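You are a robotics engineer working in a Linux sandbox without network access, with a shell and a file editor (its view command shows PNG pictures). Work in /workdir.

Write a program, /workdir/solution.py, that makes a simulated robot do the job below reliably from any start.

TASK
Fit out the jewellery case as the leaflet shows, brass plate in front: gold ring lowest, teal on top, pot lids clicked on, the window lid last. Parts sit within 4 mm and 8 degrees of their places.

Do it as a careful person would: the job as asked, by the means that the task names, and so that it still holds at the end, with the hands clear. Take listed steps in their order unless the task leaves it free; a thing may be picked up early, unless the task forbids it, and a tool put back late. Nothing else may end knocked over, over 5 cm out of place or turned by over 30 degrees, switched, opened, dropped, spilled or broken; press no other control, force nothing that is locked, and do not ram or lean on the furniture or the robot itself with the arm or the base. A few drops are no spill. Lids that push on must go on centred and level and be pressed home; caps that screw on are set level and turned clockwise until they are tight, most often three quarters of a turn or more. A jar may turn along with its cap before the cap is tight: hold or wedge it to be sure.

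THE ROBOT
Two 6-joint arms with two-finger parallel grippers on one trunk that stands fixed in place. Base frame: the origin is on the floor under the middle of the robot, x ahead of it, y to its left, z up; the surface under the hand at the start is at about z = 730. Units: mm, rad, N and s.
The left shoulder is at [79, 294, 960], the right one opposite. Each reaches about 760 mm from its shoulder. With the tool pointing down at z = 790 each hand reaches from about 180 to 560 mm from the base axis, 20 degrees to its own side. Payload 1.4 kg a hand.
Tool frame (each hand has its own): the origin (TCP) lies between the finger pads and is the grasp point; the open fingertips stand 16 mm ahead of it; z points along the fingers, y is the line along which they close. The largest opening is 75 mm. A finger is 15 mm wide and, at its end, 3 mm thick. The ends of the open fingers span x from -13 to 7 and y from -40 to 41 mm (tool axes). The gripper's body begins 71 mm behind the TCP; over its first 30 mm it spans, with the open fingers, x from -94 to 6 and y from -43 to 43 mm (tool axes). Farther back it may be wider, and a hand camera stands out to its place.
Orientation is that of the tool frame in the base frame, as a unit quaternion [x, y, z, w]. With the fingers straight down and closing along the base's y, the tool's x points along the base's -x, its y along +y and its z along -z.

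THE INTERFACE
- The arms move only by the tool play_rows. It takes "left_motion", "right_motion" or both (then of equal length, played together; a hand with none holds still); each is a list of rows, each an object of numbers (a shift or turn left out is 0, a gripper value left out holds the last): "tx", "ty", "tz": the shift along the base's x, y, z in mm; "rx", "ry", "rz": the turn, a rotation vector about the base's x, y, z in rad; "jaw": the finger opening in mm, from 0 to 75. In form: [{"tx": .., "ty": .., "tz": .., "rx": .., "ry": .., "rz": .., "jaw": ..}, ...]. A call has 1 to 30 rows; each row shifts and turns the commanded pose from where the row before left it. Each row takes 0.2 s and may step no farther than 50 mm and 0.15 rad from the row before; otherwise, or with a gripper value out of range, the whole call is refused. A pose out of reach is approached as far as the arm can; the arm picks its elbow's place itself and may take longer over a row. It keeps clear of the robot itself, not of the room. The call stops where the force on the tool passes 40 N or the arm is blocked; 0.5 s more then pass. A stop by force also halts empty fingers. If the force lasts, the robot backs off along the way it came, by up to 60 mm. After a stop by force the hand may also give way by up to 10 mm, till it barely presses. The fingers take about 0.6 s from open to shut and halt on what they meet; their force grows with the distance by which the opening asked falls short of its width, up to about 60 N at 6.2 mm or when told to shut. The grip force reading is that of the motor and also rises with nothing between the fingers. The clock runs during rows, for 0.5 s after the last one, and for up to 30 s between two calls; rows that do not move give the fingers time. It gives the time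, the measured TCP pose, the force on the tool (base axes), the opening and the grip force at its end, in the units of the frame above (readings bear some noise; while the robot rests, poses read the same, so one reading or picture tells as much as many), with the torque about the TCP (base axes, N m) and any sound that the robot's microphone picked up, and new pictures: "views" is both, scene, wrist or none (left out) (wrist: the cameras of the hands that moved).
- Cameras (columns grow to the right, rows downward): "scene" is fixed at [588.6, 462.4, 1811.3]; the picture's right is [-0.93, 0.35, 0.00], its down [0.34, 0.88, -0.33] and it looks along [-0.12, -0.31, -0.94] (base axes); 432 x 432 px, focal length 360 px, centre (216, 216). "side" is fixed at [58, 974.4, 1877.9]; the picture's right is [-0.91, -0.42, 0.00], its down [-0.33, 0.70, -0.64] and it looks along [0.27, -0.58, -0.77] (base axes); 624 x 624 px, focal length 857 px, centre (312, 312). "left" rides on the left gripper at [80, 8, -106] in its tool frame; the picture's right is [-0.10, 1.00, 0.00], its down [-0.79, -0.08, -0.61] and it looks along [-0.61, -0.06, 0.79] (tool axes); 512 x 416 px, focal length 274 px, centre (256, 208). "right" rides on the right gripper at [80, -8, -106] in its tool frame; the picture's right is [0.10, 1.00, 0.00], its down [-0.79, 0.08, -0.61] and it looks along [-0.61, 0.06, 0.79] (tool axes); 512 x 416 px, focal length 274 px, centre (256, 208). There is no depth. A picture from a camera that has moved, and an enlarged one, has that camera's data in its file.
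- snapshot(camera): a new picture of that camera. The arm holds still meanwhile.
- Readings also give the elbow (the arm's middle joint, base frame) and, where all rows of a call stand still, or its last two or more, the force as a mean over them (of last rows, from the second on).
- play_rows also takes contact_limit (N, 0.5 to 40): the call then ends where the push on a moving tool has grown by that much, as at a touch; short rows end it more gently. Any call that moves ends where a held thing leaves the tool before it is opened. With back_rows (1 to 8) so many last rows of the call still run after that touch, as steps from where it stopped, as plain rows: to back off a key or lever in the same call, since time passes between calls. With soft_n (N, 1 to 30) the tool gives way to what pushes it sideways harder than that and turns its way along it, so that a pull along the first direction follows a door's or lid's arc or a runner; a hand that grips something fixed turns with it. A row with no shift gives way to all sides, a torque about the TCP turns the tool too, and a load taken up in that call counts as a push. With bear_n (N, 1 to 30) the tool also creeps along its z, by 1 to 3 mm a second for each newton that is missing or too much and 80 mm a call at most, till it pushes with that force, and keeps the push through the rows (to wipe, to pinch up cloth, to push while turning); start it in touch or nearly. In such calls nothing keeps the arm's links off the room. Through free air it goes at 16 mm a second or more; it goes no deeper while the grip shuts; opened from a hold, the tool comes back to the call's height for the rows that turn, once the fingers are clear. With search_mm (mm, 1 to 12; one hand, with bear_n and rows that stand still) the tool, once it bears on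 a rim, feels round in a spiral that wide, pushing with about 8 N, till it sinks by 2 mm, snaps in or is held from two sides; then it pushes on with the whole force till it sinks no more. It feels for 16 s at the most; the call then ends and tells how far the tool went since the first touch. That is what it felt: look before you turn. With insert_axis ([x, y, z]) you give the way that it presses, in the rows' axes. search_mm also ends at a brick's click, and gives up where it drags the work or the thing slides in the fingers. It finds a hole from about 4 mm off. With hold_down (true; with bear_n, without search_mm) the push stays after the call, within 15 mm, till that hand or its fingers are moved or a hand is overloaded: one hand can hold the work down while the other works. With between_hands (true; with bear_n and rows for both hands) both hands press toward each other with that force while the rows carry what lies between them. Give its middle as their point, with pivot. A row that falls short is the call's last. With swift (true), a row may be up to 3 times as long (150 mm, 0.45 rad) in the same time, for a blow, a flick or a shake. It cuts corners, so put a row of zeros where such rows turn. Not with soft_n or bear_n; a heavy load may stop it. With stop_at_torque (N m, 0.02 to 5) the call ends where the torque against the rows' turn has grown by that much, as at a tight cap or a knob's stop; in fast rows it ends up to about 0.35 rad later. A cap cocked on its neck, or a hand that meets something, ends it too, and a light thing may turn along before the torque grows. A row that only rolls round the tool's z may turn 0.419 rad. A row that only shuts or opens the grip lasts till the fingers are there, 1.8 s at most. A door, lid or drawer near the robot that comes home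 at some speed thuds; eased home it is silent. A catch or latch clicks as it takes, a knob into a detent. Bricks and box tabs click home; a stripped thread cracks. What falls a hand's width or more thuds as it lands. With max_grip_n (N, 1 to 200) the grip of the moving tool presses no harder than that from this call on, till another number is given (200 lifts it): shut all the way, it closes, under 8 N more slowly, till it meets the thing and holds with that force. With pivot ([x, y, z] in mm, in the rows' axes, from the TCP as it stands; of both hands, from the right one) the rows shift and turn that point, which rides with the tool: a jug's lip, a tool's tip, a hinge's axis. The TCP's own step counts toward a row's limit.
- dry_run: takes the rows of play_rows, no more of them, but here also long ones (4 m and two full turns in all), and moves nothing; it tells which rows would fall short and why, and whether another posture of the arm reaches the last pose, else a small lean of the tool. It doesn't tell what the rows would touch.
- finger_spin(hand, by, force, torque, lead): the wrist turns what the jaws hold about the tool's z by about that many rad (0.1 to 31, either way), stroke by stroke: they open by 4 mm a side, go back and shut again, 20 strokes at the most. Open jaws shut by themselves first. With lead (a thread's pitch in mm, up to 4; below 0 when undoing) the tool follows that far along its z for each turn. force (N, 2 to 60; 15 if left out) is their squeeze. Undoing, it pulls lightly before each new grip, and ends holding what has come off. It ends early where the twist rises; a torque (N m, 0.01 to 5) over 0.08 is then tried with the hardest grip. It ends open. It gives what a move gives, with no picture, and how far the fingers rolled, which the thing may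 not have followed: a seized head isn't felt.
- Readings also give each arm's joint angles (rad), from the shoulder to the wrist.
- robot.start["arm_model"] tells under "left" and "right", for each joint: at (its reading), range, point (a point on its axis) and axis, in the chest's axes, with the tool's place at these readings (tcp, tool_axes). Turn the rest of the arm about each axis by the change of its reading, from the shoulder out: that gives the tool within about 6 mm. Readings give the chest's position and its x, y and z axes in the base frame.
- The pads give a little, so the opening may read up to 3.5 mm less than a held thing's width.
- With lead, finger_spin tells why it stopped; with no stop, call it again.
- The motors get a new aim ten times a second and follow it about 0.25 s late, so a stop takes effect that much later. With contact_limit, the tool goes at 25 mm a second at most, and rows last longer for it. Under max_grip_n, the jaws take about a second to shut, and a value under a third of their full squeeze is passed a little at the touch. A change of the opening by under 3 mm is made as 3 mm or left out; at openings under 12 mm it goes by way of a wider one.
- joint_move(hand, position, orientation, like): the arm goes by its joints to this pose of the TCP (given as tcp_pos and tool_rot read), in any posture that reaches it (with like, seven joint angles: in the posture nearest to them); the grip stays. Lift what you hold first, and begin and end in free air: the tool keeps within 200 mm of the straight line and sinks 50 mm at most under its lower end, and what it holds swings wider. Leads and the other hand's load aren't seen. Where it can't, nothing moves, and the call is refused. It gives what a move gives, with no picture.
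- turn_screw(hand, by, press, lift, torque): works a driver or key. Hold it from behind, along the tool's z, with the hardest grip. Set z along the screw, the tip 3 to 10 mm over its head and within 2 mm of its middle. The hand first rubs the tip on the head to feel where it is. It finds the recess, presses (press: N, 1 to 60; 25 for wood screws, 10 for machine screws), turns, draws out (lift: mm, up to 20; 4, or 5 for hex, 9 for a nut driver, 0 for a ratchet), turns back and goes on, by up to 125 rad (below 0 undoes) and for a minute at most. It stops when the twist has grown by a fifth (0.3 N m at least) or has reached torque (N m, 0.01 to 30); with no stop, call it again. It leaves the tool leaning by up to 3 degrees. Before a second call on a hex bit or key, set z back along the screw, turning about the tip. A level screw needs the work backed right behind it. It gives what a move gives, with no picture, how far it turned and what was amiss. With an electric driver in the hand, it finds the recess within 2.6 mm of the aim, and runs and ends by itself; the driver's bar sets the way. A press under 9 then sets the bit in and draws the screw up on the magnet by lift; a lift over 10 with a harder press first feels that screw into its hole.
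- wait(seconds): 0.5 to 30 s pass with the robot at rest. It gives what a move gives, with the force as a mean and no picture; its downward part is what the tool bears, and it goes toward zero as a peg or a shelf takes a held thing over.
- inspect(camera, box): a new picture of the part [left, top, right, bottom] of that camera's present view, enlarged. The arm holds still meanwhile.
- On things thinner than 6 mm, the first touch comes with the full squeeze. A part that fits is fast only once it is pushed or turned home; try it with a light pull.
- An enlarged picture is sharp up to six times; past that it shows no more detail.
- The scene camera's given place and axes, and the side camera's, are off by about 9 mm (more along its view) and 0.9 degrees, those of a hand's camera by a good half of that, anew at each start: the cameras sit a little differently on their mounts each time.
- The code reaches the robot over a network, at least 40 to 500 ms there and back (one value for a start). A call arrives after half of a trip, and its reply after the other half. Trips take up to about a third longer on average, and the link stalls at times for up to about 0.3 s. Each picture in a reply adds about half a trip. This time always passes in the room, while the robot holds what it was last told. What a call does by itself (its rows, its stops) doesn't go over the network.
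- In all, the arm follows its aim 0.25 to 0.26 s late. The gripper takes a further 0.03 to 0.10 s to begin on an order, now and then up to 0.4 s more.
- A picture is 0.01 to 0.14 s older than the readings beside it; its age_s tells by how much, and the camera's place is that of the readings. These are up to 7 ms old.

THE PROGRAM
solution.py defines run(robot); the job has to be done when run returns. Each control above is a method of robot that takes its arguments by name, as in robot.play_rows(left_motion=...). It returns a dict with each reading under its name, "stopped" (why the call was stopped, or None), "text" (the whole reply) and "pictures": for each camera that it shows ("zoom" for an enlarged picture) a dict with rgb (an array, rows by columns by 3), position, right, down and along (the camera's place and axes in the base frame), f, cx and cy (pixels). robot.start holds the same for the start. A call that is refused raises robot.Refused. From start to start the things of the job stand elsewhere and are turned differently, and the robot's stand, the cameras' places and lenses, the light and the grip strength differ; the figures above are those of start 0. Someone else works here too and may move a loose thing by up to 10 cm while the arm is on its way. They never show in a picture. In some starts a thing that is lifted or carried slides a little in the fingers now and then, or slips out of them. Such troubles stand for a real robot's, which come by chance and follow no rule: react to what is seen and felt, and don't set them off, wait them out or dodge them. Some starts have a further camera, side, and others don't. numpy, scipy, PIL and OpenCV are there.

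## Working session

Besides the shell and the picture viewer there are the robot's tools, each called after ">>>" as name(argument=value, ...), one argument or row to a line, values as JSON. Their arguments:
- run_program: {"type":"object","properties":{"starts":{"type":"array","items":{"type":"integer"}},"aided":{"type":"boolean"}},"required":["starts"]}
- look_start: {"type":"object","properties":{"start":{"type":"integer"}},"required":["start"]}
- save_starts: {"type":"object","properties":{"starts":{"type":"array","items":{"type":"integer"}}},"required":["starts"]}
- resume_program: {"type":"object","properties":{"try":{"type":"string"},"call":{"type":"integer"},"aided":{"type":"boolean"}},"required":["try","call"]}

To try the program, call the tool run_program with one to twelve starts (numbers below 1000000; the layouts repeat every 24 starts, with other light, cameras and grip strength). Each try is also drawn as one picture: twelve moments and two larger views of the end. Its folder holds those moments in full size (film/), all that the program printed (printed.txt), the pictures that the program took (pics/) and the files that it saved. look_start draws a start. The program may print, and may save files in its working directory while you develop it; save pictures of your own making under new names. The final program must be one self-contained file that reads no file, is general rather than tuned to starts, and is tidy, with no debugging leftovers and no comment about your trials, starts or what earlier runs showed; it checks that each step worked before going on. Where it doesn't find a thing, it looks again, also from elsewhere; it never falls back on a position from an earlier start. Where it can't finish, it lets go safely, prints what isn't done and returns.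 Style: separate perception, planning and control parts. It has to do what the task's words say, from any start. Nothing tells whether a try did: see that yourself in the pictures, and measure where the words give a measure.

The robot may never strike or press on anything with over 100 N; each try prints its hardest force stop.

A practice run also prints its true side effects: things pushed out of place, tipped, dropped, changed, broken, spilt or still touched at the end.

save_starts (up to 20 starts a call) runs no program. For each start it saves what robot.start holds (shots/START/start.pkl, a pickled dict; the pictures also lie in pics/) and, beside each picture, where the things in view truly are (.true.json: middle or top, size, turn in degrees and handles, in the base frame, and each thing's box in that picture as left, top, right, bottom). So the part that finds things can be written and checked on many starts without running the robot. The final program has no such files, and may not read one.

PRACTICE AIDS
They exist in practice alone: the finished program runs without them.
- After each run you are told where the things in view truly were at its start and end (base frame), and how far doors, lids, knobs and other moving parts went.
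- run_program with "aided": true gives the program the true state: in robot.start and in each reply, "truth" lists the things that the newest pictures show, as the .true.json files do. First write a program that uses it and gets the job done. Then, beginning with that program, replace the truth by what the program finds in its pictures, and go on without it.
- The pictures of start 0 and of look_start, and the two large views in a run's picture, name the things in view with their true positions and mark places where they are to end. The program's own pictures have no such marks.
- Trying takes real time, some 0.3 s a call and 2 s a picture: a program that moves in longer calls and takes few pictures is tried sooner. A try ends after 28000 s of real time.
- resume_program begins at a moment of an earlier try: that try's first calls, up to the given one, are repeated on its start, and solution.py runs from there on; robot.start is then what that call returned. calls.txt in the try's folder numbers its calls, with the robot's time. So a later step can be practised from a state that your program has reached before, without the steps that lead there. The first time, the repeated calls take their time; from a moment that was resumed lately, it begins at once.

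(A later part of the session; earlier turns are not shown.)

```bash
cd /workdir; wc -l src/*; cat src/00_base.py src/10_shapes.py src/12_things.py
```

```text
   119 src/00_base.py
   217 src/10_shapes.py
   264 src/12_things.py
   135 src/20_arm.py
   102 src/22_calib.py
   184 src/30_view.py
   160 src/40_survey.py
   373 src/50_plan.py
   303 src/60_hand.py
   567 src/70_job.py
  2424 total
"""Fit out the jewellery case as its leaflet shows.

Lengths are in mm and angles in rad; poses are 4 x 4 matrices in the base frame.
The parts of the program, in order: geometry, models of the things and of the arms,
perception, planning, control, and the job itself.
"""
import contextlib
import copy
import itertools
import re
from collections import namedtuple
from functools import cached_property, reduce

import cv2
import numpy as np
from scipy.ndimage import gaussian_filter1d
from scipy.optimize import least_squares
from scipy.spatial.transform import Rotation


class Trouble(Exception):
    """A step did not work out."""


class CaseLost(Trouble):
    """The case was not seen where it was thought to be."""


class PotLifted(Trouble):
    """A lid that was taken off its pot has brought the pot along."""


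class OutOfReach(Trouble):
    """The robot would not go where it was told."""


# ============================================================================ geometry

X, Y, Z = np.eye(3)
DEG = np.pi / 180
norm = np.linalg.norm


def frame(rotation=np.eye(3), origin=(0, 0, 0)):
    pose = np.eye(4)
    pose[:3, :3], pose[:3, 3] = rotation, origin
    return pose


def shift(vector):
    return frame(origin=vector)


def turn(vector, about=(0, 0, 0)):
    """The motion that turns by a rotation vector about a point."""
    rotation = Rotation.from_rotvec(vector).as_matrix()
    return frame(rotation, about - rotation @ about)


def inverse(pose):
    return frame(pose[:3, :3].T, -pose[:3, :3].T @ pose[:3, 3])


def apply(pose, points):
    """Points moved by one pose, or by each of many."""
    moved = np.asarray(points) @ np.swapaxes(pose[..., :3, :3], -1, -2)
    return moved + (pose[:, None, :3, 3] if pose.ndim == 3 else pose[:3, 3])


def nudged(pose, step):
    """The pose shifted by step[:3] and turned about its own origin by step[3:]."""
    return shift(step[:3]) @ turn(step[3:], pose[:3, 3]) @ pose


def difference(goal, pose):
    """The step for which nudged(pose, step) is the goal."""
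    spin = Rotation.from_matrix(goal[:3, :3] @ pose[:3, :3].T).as_rotvec()
    return np.r_[goal[:3, 3] - pose[:3, 3], spin]


def unit(vectors):
    return vectors / (norm(vectors, axis=-1, keepdims=True) + 1e-12)


def largest(vectors):
    """The largest component of each vector; much faster than max() on so short an axis."""
    return reduce(np.maximum, np.moveaxis(vectors, -1, 0))


def wrap(angle, period=2 * np.pi):
    return (angle + period / 2) % period - period / 2


def yaw_of(pose):
    return np.arctan2(pose[1, 0] - pose[0, 1], pose[0, 0] + pose[1, 1])


def tilt_of(pose):
    return np.arccos(np.clip(pose[2, 2], -1, 1))


def standing(x, y, z, yaw=0.0):
    return shift([x, y, z]) @ turn(Z * yaw)


def tool_axes(yaw, lean, side=0.0):
    """The tool pointing down, tipped outward toward the direction yaw, and then sideways."""
    return turn(Z * yaw) @ turn(-Y * lean) @ turn(X * side) @ turn(Y * np.pi)


def grid(*axes):
    return np.stack(np.meshgrid(*axes, indexing='ij'), -1).reshape(-1, len(axes))


def span(half, step):
    """Evenly spaced values from -half to half that include zero."""
    count = int(half / step + 1e-6)
    return np.arange(-count, count + 1) * step


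# ============================================================================ models of the things

class Shape:
    """A rigid shape with its origin in the middle of its foot.

    Its solid is a union of rounded blocks and of tubes about z. What a camera can see of it is
    listed as ridges: points along a line, the line's direction, and the radius with which the
    surface curves round that line (zero for a sharp edge).
    """

    STEP = 2.0

    def __init__(self):
        self.blocks, self.tubes = [], []
        self.ridges = np.zeros((0, 7))

    def _add(self, points, tangents, radius):
        points, tangents = np.broadcast_arrays(np.atleast_2d(points), np.atleast_2d(tangents))
        self.ridges = np.vstack([self.ridges, np.c_[points, unit(tangents), np.full(len(points), radius)]])
        return self

    def line(self, *corners, radius=0.0):
        for a, b in itertools.pairwise(np.array(corners, float)):
            count = max(1, int(norm(b - a) / self.STEP))
            self._add(a + np.outer(np.arange(count) + 0.5, b - a) / count, b - a, radius)
        return self

    def arc(self, centre, size, first=X, second=Y, angle=2 * np.pi, radius=0.0):
        count = max(8, int(size * angle / self.STEP * 1.5))
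        angles = (np.arange(count)[:, None] + 0.5) * angle / count
        return self._add(centre + size * (np.cos(angles) * first + np.sin(angles) * second),
                         np.cos(angles) * second - np.sin(angles) * first, radius)

    def circle(self, size, z, radius=0.0):
        return self.arc(Z * z, size, radius=radius)

    def ball(self, centre, radius):
        return self._add(centre, grid(*[span(1, 1)] * 3)[14:], radius)

    def rectangle(self, x, y, z):
        return self.line((-x, -y, z), (x, -y, z), (x, y, z), (-x, y, z), (-x, -y, z))

    def block(self, low, high, radius=0.0, edges=False):
        low, high = np.minimum(low, high) + radius, np.maximum(low, high) - radius
        self.blocks.append(((low + high) / 2, (high - low) / 2, radius))
        if edges:
            corners = grid(*zip(low, high))
            for a, b in itertools.combinations(corners, 2):
                if np.count_nonzero(a - b) == 1:
                    self.line(a, b, radius=radius)
            for corner in corners if radius else ():
                self.ball(corner, radius)
        return self

    def tube(self, inner, outer, bottom, top):
        self.tubes.append((inner or -outer, outer, bottom, top))
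        return self.line(Z * bottom, Z * top, radius=outer)

    @cached_property
    def bounds(self):
        corners = [centre + sign * (half + radius) for centre, half, radius in self.blocks for sign in (-1, 1)]
        corners += [corner for _, r, low, high in self.tubes for corner in ((-r, -r, low), (r, r, high))]
        corners = np.array(corners, float).reshape(-1, 3)
        return corners.min(0, initial=np.inf), corners.max(0, initial=-np.inf)

    @cached_property
    def core(self):
        """Some points that are spread through the solid."""
        low, high = self.bounds
        points = np.random.default_rng(0).uniform(low, high, (1500, 3))
        return points[self.distance(points) < -0.7][:70]

    @cached_property
    def hull(self):
        """Points on the sharp edges and round the rounded ones, to judge how far the shape extends."""
        points = grid(*np.linspace(*self.bounds, 9).T)
        slopes = np.stack([self.distance(points + 0.1 * axis) - self.distance(points - 0.1 * axis) for axis in np.eye(3)], -1)
        distance = self.distance(points)
        return (points - unit(slopes) * distance[:, None])[distance > -0.01][::2]

    def hides(self, points, eye):
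        """Which points the solid hides from an eye."""
        if self.tubes or any(radius for _, _, radius in self.blocks):
            return _ray_depth(self, points, eye) < -0.25
        hidden = np.zeros(len(points), bool)
        for centre, half, _ in self.blocks:
            enter, leave = _crossing(points, eye, centre - half + 0.1, centre + half - 0.1)
            hidden |= enter < leave
        return hidden

    def distance(self, points):
        """Signed distance of points from the solid."""
        x, y, z = np.moveaxis(points, -1, 0).copy()
        nearest = np.full(x.shape, np.inf)
        for centre, half, radius in self.blocks:
            beyond = [np.abs(along - middle) - size for along, middle, size in zip((x, y, z), centre, half)]
            nearest = np.minimum(nearest, _box_distance(beyond) - radius)
        out = np.sqrt(x * x + y * y) if self.tubes else None
        for inner, outer, bottom, top in self.tubes:
            nearest = np.minimum(nearest, _box_distance([np.maximum(inner - out, out - outer), np.maximum(bottom - z, z - top)]))
        return nearest


def _box_distance(beyond):
    """Signed distance from a box, given how far points are beyond its faces along each axis."""
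    return np.sqrt(sum(np.maximum(each, 0) ** 2 for each in beyond)) + np.minimum(reduce(np.maximum, beyond), 0)


def _crossing(points, eye, low, high):
    """At what shares of the way from each point to the eye that way enters and leaves a box."""
    way = eye - points + 1e-9
    a, b = (low - points) / way, (high - points) / way
    return np.maximum(largest(np.minimum(a, b)), 0), np.minimum(-largest(-np.maximum(a, b)), 1)


def _ray_depth(shape, points, eye):
    """The least signed distance from a shape on the way from each point to the eye."""
    low, high = shape.bounds
    enter, leave = _crossing(points, eye, low - 1, high + 1)
    depth, near = np.full(len(points), np.inf), enter < leave
    shares = enter[near, None] + (leave - enter)[near, None] * np.linspace(0, 1, 32) ** 1.5
    depth[near] = shape.distance(points[near, None] + shares[..., None] * (eye - points[near, None])).min(-1)
    return depth


class Body:
    """A shape at a pose."""

    def __init__(self, shape, pose):
        self.shape, self.pose = shape, pose
        self.low, self.high = shape.bounds

    def hides(self, points, eye):
        back = inverse(self.pose)
        return self.shape.hides(apply(back, points), apply(back, eye))

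    def distance(self, points, within):
        """Signed distance of points from the body; exact only for those that are within a margin."""
        local = apply(inverse(self.pose), points)
        near = largest(np.maximum(self.low - local, local - self.high)) < within
        out = np.full(near.shape, float(within))
        out[near] = np.minimum(self.shape.distance(local[near]), within)
        return out


class Assembly:
    """Bodies that are fitted to a picture as one shape."""

    def __init__(self, bodies):
        self.bodies = bodies
        self.ridges = np.vstack([np.c_[apply(body.pose, body.shape.ridges[:, :3]), body.shape.ridges[:, 3:6] @ body.pose[:3, :3].T,
                                       body.shape.ridges[:, 6]] for body in bodies])

    @cached_property
    def core(self):
        return np.stack([apply(body.pose, body.shape.core[:30]) for body in self.bodies], 1).reshape(-1, 3)

    @cached_property
    def bounds(self):
        return self.ridges[:, :3].min(0), self.ridges[:, :3].max(0)

    def hides(self, points, eye):
        hidden = np.zeros(len(points), bool)
        for body in self.bodies:
            hidden[~hidden] = body.hides(points[~hidden], eye)
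        return hidden


class Gripper:
    """The hand at one opening, in the tool frame."""

    # Along a finger: z, x of its back edge, and its inner and outer face beyond half the opening.
    PROFILE = np.array([[-71, -94, 2.7, 26], [-54, -94, 2.7, 25.5], [-50, -80, 2.5, 23.8], [-38, -57, 1.9, 18.7],
                        [-28, -42.8, 1.4, 14.5], [-16, -32.7, 0.8, 9.5], [-9, -26.8, 0.45, 7.05],
                        [-2, -20.85, 0.1, 5.95], [8, -12.7, 0, 4.15], [15.8, -5.2, 0, 2.75]])
    FRONT, TIP, EYE = 6.0, 15.8, (80, 0, -106)
    bounds = np.array([-94, -66, -150]), np.array([FRONT, 66, TIP])

    def __init__(self, gap):
        self.gap = gap

    def hides(self, points, eye):
        return _ray_depth(self, points, eye) < 1.0

    def distance(self, points):
        x, y, z = np.moveaxis(points, -1, 0)
        back, inner, outer = (np.interp(z, self.PROFILE[:, 0], column) for column in self.PROFILE.T[1:])
        side = np.abs(y) - self.gap / 2
        fingers = reduce(np.maximum, [x - self.FRONT, back - x, z - self.TIP, -72 - z, inner - side, side - outer])
        housing = reduce(np.maximum, [x - self.FRONT, -94 - x, z + 53, np.abs(y) - 45])
        return np.minimum(fingers, housing)

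    def edges(self):
        """The edges of the open fingers that the hand's own camera sees."""
        shape = Shape()
        z, back, inner, outer = self.PROFILE[3:].T
        for sign in (1, -1):
            def y(beyond):
                return sign * (self.gap / 2 + beyond)
            shape.line(*zip(np.full(len(z), self.FRONT), y(outer), z), (self.FRONT, y(0), self.TIP),
                       *list(zip(back, y(inner), z))[:0:-1])
            shape.line((self.FRONT, y(0.2), 0), (self.FRONT, y(2.75), -38))
        return shape

    def skin(self):
        """Points that cover the fingers, the housing, the wrist and the camera."""
        z = np.r_[np.arange(self.TIP, -20, -4), np.arange(-22, -72, -8)]
        back, inner, outer = (np.interp(z, self.PROFILE[:, 0], column) for column in self.PROFILE.T[1:])
        points = [np.c_[self.FRONT + share * (back - self.FRONT), sign * (self.gap / 2 + face), z]
                  for share in (0, 0.25, 0.5, 0.75, 1) for face in (inner, outer) for sign in (1, -1)]
        points.append(grid(np.linspace(-94, self.FRONT, 6), span(45, 15), [-54, -90]))
        points.append(grid([-75, -44, -13], [-30, 0, 30], [-130, -180, -230, -270]))
        points.append(grid([20, 45], [-12, 12], [-112]))
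        points.append(grid([70, 85, 100], [-22, 0, 22], [-100, -115, -132]))
        return np.vstack(points)



MAT = 736.0

# The case frame: x away from the brass plate, y to the left, z up from the underside.
INNER_X, INNER_Y, FLOOR, RIB_TOP, RIM = 77.0, 112.0, 6.0, 34.0, 55.7
CROSSING, CELL_X, CELL_Y = 38.17, 39.75, 76.33
POT_SEATS = {'white': (-CELL_X, CELL_Y), 'red': (-CELL_X, 0), 'green': (-CELL_X, -CELL_Y)}
POST_SEAT = (CELL_X, 0)
RACK_SLOTS = (40, 0, -40)


def _case():
    shape = Shape().rectangle(85, 120, 0).rectangle(85, 120, RIM)
    shape.rectangle(INNER_X, INNER_Y, FLOOR).rectangle(INNER_X, INNER_Y, RIM)
    shape.block((-85, -120, 0), (85, 120, FLOOR))
    for sign in (1, -1):
        shape.block((sign * INNER_X, -120, 0), (sign * 85, 120, RIM))
        shape.block((-85, sign * INNER_Y, 0), (85, sign * 120, RIM))
        for side in (1, -1):
            shape.line((side * 85, sign * 120, 0), (side * 85, sign * 120, RIM))
            shape.block((side * 3.1, sign * (INNER_Y - 3), 0), (side * 6.1, sign * INNER_Y, RIB_TOP))
            for y in (CROSSING, -CROSSING):
                shape.block((sign * (INNER_X - 3), y + side * 3.1, 0), (sign * INNER_X, y + side * 6.1, RIB_TOP))
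    for seat in [*POT_SEATS.values(), POST_SEAT]:
        shape.arc(np.r_[seat, 7.6], 24.4, radius=1.4)
    return shape


def _divider(half, notches, mouth):
    """A plate along x with notches that run from its middle height to the edge at the height mouth."""
    shape = Shape().block((-half, -2.5, 0), (half, 2.5, 34), edges=True)
    for x, y in itertools.product(notches, (2.5, -2.5)):
        shape.line((x - 3, y, mouth), (x - 3, y, 17), (x + 3, y, 17), (x + 3, y, mouth))
        shape.line((x + 1.2 * y, -2.5, mouth), (x + 1.2 * y, 2.5, mouth))
    return shape


def _rack():
    shape = Shape()
    for near, far in ((-60, -43.2), (-36.8, -3.2), (3.2, 36.8), (43.2, 60)):
        shape.block((near, -61, 0), (far, 61, 13.5), edges=True)
    return shape


def _roll():
    shape = Shape().block((-35.5, -10.5, 0), (35.5, 10.5, 25.5)).block((-35.5, -10.5, 2), (35.5, 10.5, 36), 10.5)
    shape.line((-35.5, 0, 25.5), (35.5, 0, 25.5), radius=10.5).rectangle(35.4, 10.4, 0.1)
    for sign in (1, -1):
        shape.arc(np.array([sign * 35.4, 0, 25.5]), 10.4, Y, Z, np.pi)
        for y in (10.4, -10.4):
            shape.line((sign * 35.4, y, 0), (sign * 35.4, y, 25.5))
    return shape


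def _window_lid():
    shape = Shape().rectangle(85, 120, 7).rectangle(85, 120, 15).rectangle(63.2, 98.2, 15)
    for sign in (1, -1):
        shape.block((sign * 85, -120, 7), (sign * 63.2, 120, 15)).block((-85, sign * 120, 7), (85, sign * 98.2, 15))
        shape.block((sign * 76, -111, 0), (sign * 70, 111, 7)).block((-76, sign * 111, 0), (76, sign * 105, 7))
    return shape.tube(0, 11.4, 27.3, 38.6).circle(11.3, 38.7).circle(11.3, 27.3).tube(0, 5.7, 14, 27.3)


CASE, RACK = _case(), _rack()

Grasp = namedtuple('Grasp', 'pose width cost')

# A height at which a part can catch on something. A narrow gate has a play, which tells how well the part
# has to be lined up there (along its x and y, and about z), and a dip, by which its near side goes ahead.
# Where only one end of the part can catch, it is held so far aside along its x.
Gate = namedtuple('Gate', 'height play dip aside', defaults=(None, 0, 0))
AT_RIM = Gate(RIM - FLOOR)


def pinches(width, tips, yaw=0.0, cost=0.0):
    """Grasps from above at every lean, with the fingertips at each of the given points."""
    return [Grasp(shift(tip) @ tool_axes(yaw, lean) @ shift([-np.clip(10 * lean, -2, 2), 0, -Gripper.TIP]), width, cost)
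            for tip in tips for lean in np.r_[np.arange(-30, 46, 7.5), 50, 55, 60] * DEG]


def pinches_round(width, centre, axes, cost):
    """Grasps of a middle point from all sides, closing along the y of the given axes."""
    return [Grasp(shift(centre) @ axes @ turn(Y * lean) @ turn(Z * flip) @ shift(-10 * Z), width, cost)
            for lean in np.arange(0, 360, 10) * DEG for flip in (0, np.pi)]


def rocked(edge, degrees, cost):
    """Poses tipped either way over a lower edge along x, from which a thing falls back on its foot."""
    return [(turn(-X * sign * angle * DEG, np.array(edge) * [1, sign, 1]), cost * angle)
            for angle in degrees for sign in (1, -1)]


def raised(variants, heights):
    """The variants, and each of them let go from some mm higher."""
    return [(shift(Z * height) @ pose, cost + 0.25 * height) for pose, cost in variants for height in (0, *heights)]


UPRIGHT = [(np.eye(4), 0.0)]


def rim_points(radius):
    return [apply(turn(Z * angle), radius * X) for angle in np.arange(8) * np.pi / 4]


class Kind:
    """A kind of part and how it is handled.

    order: into how many equal turns about z its symmetry divides.
    play: how well it has to be lined up on its way down: along its x and y, and about z.
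    releases: poses, relative to its place, in which it may be let go, each with a cost.
    rests: the ways it may lie on the table.
    wobble: how far it may lean there.
    watched: whether the other hand's camera is to watch it go in.
    feet: the points on which it catches.
    weight: in N, where that matters to the arm.
    """

    def __init__(self, shape, order, grasps=(), gates=(), play=None, releases=UPRIGHT, rests=(np.eye(4),),
                 wobble=0.02, squeeze=30, watched=False, feet=((0, 0, 0),), weight=0.0):
        self.shape, self.grasps, self.gates, self.play, self.releases = shape, grasps, gates, play, releases
        self.rests, self.wobble, self.squeeze, self.watched, self.round = rests, wobble, squeeze, watched, order > 2
        self.feet, self.weight = np.array(feet, float), weight
        self.twins = np.array([turn(Z * 2 * np.pi * k / order) for k in range(order)])
        self.radius = norm(shape.ridges[:, :2], axis=1).max() + shape.ridges[:, 6].max() * (not self.round)

    @property
    def snug(self):
        """Whether the place itself guides the part over the last few mm."""
        return self not in (PILLOW, ROLL)

    @property
    def stride(self):
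        """The length of the steps in which the part is lowered."""
        return 4.5 if self.watched or self is ROLL else 7.0

    @property
    def tolerance(self):
        """How exactly the part is to be lined up: along and about the axes of the base."""
        tilt = 0.12 if self is RING else np.clip(0.7 / self.radius, 0.006, 0.02)
        return np.array([*self.play[:2], 1.0, tilt, tilt, min(self.play[2], 0.1)])


LONG_DIVIDER = Kind(_divider(111.5, [CROSSING, -CROSSING], 34), 2,
                    pinches(5, [(0, 0, 19)]) + pinches(5, [(x, 0, 19) for x in (18, -18)], cost=0.3)
                    + pinches(5, [(x, 0, 19) for x in (58, -58)], cost=1.5),
                    [Gate(RIM - FLOOR, (0.35, 2, 0.02), 1.2), Gate(RIB_TOP - FLOOR, (1.5, 0.45, 0.003))], (0.5, 0.5, 0.004),
                    UPRIGHT + [(shift(Z * (28 - 1 / (angle * DEG))) @ turn(X * sign * angle * DEG), angle)
                               for angle in (2.5, 4, 5.5, 7, 9) for sign in (1, -1)],
                    squeeze=55, watched=True, feet=[(110, 0, 0), (-110, 0, 0)], weight=0.2)
SHORT_DIVIDER = Kind(_divider(76.5, [0], 0), 2, pinches(5, [(x, 0, 19) for x in (17, -17, 24, -24)]),
                     [Gate(RIM - FLOOR, (0.6, 2, 0.025), 1.5), Gate(RIB_TOP - FLOOR), Gate(17)], (0.7, 0.4, 0.005),
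                     squeeze=55, watched=True, feet=[(75, 0, 0), (-75, 0, 0)])
PILLOW = Kind(Shape().block((-31, -22, 0), (31, 22, 36.2), 10.4, edges=True), 2,
              pinches(44, [(0, 0, 16)]) + pinches(62, [(0, 0, 18)], np.pi / 2, cost=0.5)
              + pinches(44, [(-8, 0, 21)], cost=2) + pinches(62, [(0, -3, 21)], np.pi / 2, cost=2.5),
              [AT_RIM], (1.0, 1.0, 0.02), raised(UPRIGHT + rocked((0, 11.6, 10.4), (8, 16, 24), 0.08), (6, 12, 18)), wobble=0.08)
ROLL = Kind(_roll(), 2,
            pinches(21, [(0, 0, 18), (0, 0, 22)]) + pinches(21, [(x, 0, 20) for x in (12, -12)], cost=0.3)
            + pinches(21, [(-20, 0, 21)], cost=1.5) + pinches(71, [(0, -2, 23), (0, -2, 27)], np.pi / 2, cost=4)
            + pinches_round(71, (0, 0, 17), turn(Z * np.pi / 2), 3) + pinches_round(36, (0, 0, 18), turn(X * np.pi / 2), 1),
            [AT_RIM._replace(aside=-2.5), Gate(34, aside=0.5)], (0.7, 0.7, 0.012), raised(UPRIGHT + rocked((0, 10.5, 0), (8, 13, 18), 0.06), (4, 8, 12, 16)),
            (np.eye(4), shift([0, 18, 10.5]) @ turn(X * np.pi / 2)), 0.08)
AT_SEAT = Gate(3, (0.8, 0.6, 9), 0.9)
POST = Kind(Shape().tube(0, 22, 0, 7.5).tube(0, 7.5, 7.5, 40).circle(21.9, 7.4).circle(21.9, 0.1).circle(7.5, 7.5).circle(4.4, 44),
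            24, pinches(15, [(0, 0, 22)]), [AT_RIM, AT_SEAT], (0.7, 0.7, 9),
            rests=(np.eye(4), turn(X * 0.26)), wobble=0.08, feet=rim_points(22))
RING = Kind(Shape().tube(9, 12, 0.7, 8.3).circle(12, 8.3).circle(12, 0.7).circle(9, 8.3).circle(9, 0.7),
            24, pinches(24, [(0, 0, 2.8)]), [Gate(37)], (0.9, 0.9, 9), raised(UPRIGHT, (4, 8, 12)))
POT = Kind(Shape().tube(19, 22, 0, 32).tube(0, 21, 0, 3).circle(22, 31.8).circle(19, 31.8).circle(22, 0),
           24, pinches(44, [(0, 0, 16), (0, 0, 21)]), [AT_RIM, AT_SEAT], (0.7, 0.7, 9), feet=rim_points(22))
POT_LID = Kind(Shape().tube(0, 22, 6, 14).tube(0, 18.2, 0, 6).circle(22, 13.9).circle(22, 6).circle(18.1, 0.4).circle(6.6, 14),
               24, pinches(44, [(0, 0, 7.8)]), [Gate(6, (0.7, 0.4, 9), 1.6)], (0.5, 0.5, 9),
               squeeze=55, watched=True, feet=rim_points(18.2))
LIDDED = shift(27 * Z)
LIDDED_POT = Kind(Shape().tube(0, 22, 0, 41).circle(22, 40.9).circle(22, 0).circle(6.6, 41),
                  24, POT.grasps, POT.gates, POT.play, feet=POT.feet)
WINDOW_LID = Kind(_window_lid(), 2, [grasp for yaw in np.arange(12) * np.pi / 12 for grasp in pinches(22.8, [(0, 0, 26)], yaw)],
                  [Gate(7, (0.75, 0.6, 0.0045), 1.8)], (0.6, 0.6, 0.004),
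                  squeeze=55, watched=True, feet=grid([76, -76], [111, -111], [0]), weight=2.0)


class Part:
    """One part: where it belongs in the case, and where it was last seen."""

    def __init__(self, name, kind, colour, place, onto=()):
        self.name, self.kind, self.shape, self.colour, self.place, self.onto = name, kind, kind.shape, colour, place, onto
        self.pose, self.failures = None, []
        self.inside = self.racked = False

    @property
    def body(self):
        return Body(self.shape, self.pose)


def leaflet_steps():
    """All parts, in the order in which the leaflet puts them in."""
    across = np.pi / 2
    parts = [Part('long divider', LONG_DIVIDER, 'pine', standing(0, 0, FLOOR, across))]
    parts += [Part('short divider', SHORT_DIVIDER, 'pine', standing(0, y, FLOOR)) for y in (-CROSSING, CROSSING)]
    post = Part('ring post', POST, 'black', standing(*POST_SEAT, FLOOR))
    parts += [Part('pillow', PILLOW, 'blue', standing(CELL_X, -CELL_Y, FLOOR, across)), post]
    parts += [Part('ring roll', ROLL, 'pink', standing(CELL_X, CELL_Y + y, FLOOR)) for y in (22, -21.3, 0.3)]
    parts += [Part(f'{colour} ring', RING, colour, standing(*POST_SEAT, FLOOR + 7.5 + 9 * level), [post])
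              for level, colour in enumerate(('gold', 'silver', 'teal'))]
    pots = [Part(f'{colour} pot', POT, colour, standing(*seat, FLOOR)) for colour, seat in list(POT_SEATS.items())[::-1]]
    parts += pots + [Part(f'{pot.name} lid', POT_LID, pot.colour, shift(26 * Z) @ pot.place, [pot]) for pot in pots]
    return parts + [Part('window lid', WINDOW_LID, 'walnut', standing(0, 0, RIM - 7))]


class Scene:
    """What is known of the table: the case, the parts, and what else must not be touched."""

    def __init__(self, case):
        self.case, self.table = case, case.copy()
        self.parts, self.rack = leaflet_steps(), None

    def add_rack(self, pose):
        self.rack = Body(RACK, pose)
        for part, x in zip(self.parts, RACK_SLOTS):
            part.pose, part.racked = pose @ standing(x, 0, 5, np.pi / 2), True

    def loaded_rack(self):
        """The rack and the dividers in it as one part."""
        back = inverse(self.rack.pose)
        shape = Assembly([Body(RACK, np.eye(4))] + [Body(part.shape, back @ part.pose) for part in self.parts if part.racked])
        rack = Part('divider rack', Kind(shape, 1), 'pine', None)
        rack.pose = self.rack.pose
        return rack

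    def without_rack(self):
        scene = copy.copy(self)
        scene.rack, scene.parts = None, [part for part in self.parts if not part.racked]
        return scene

    def move_rack(self, pose):
        for part in self.parts:
            if part.racked:
                part.pose = pose @ inverse(self.rack.pose) @ part.pose
        self.rack = Body(RACK, pose)

    def move_case(self, pose):
        """Put the case, with all that is in it, at a new pose."""
        for part in self.parts:
            if part.inside:
                part.pose = pose @ inverse(self.case) @ part.pose
        self.case = pose

    def within_case(self, pose):
        return (np.abs(apply(inverse(self.case), pose[:3, 3])[:2]) < (85, 120)).all()

    def bodies(self, but=None):
        known = [part.body for part in self.parts if part.pose is not None and part is not but]
        return [Body(CASE, self.case), *known, *filter(None, [self.rack])]

    def filled_case(self, but=None):
        """The case and its contents as one shape."""
        back = inverse(self.case)
        return Assembly([Body(CASE, np.eye(4))] + [Body(part.shape, back @ part.pose)
                                                   for part in self.parts if part.inside and part is not but])

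    def leaflet_room(self, points):
        """How far points are from the leaflet, which leans back on its stand behind the case."""
        x, y, z = np.moveaxis(apply(inverse(self.table), points), -1, 0)
        return np.max([0.88 * (138 + 0.5 * z - x), y - 265, -225 - y, z - 290], axis=0)
```

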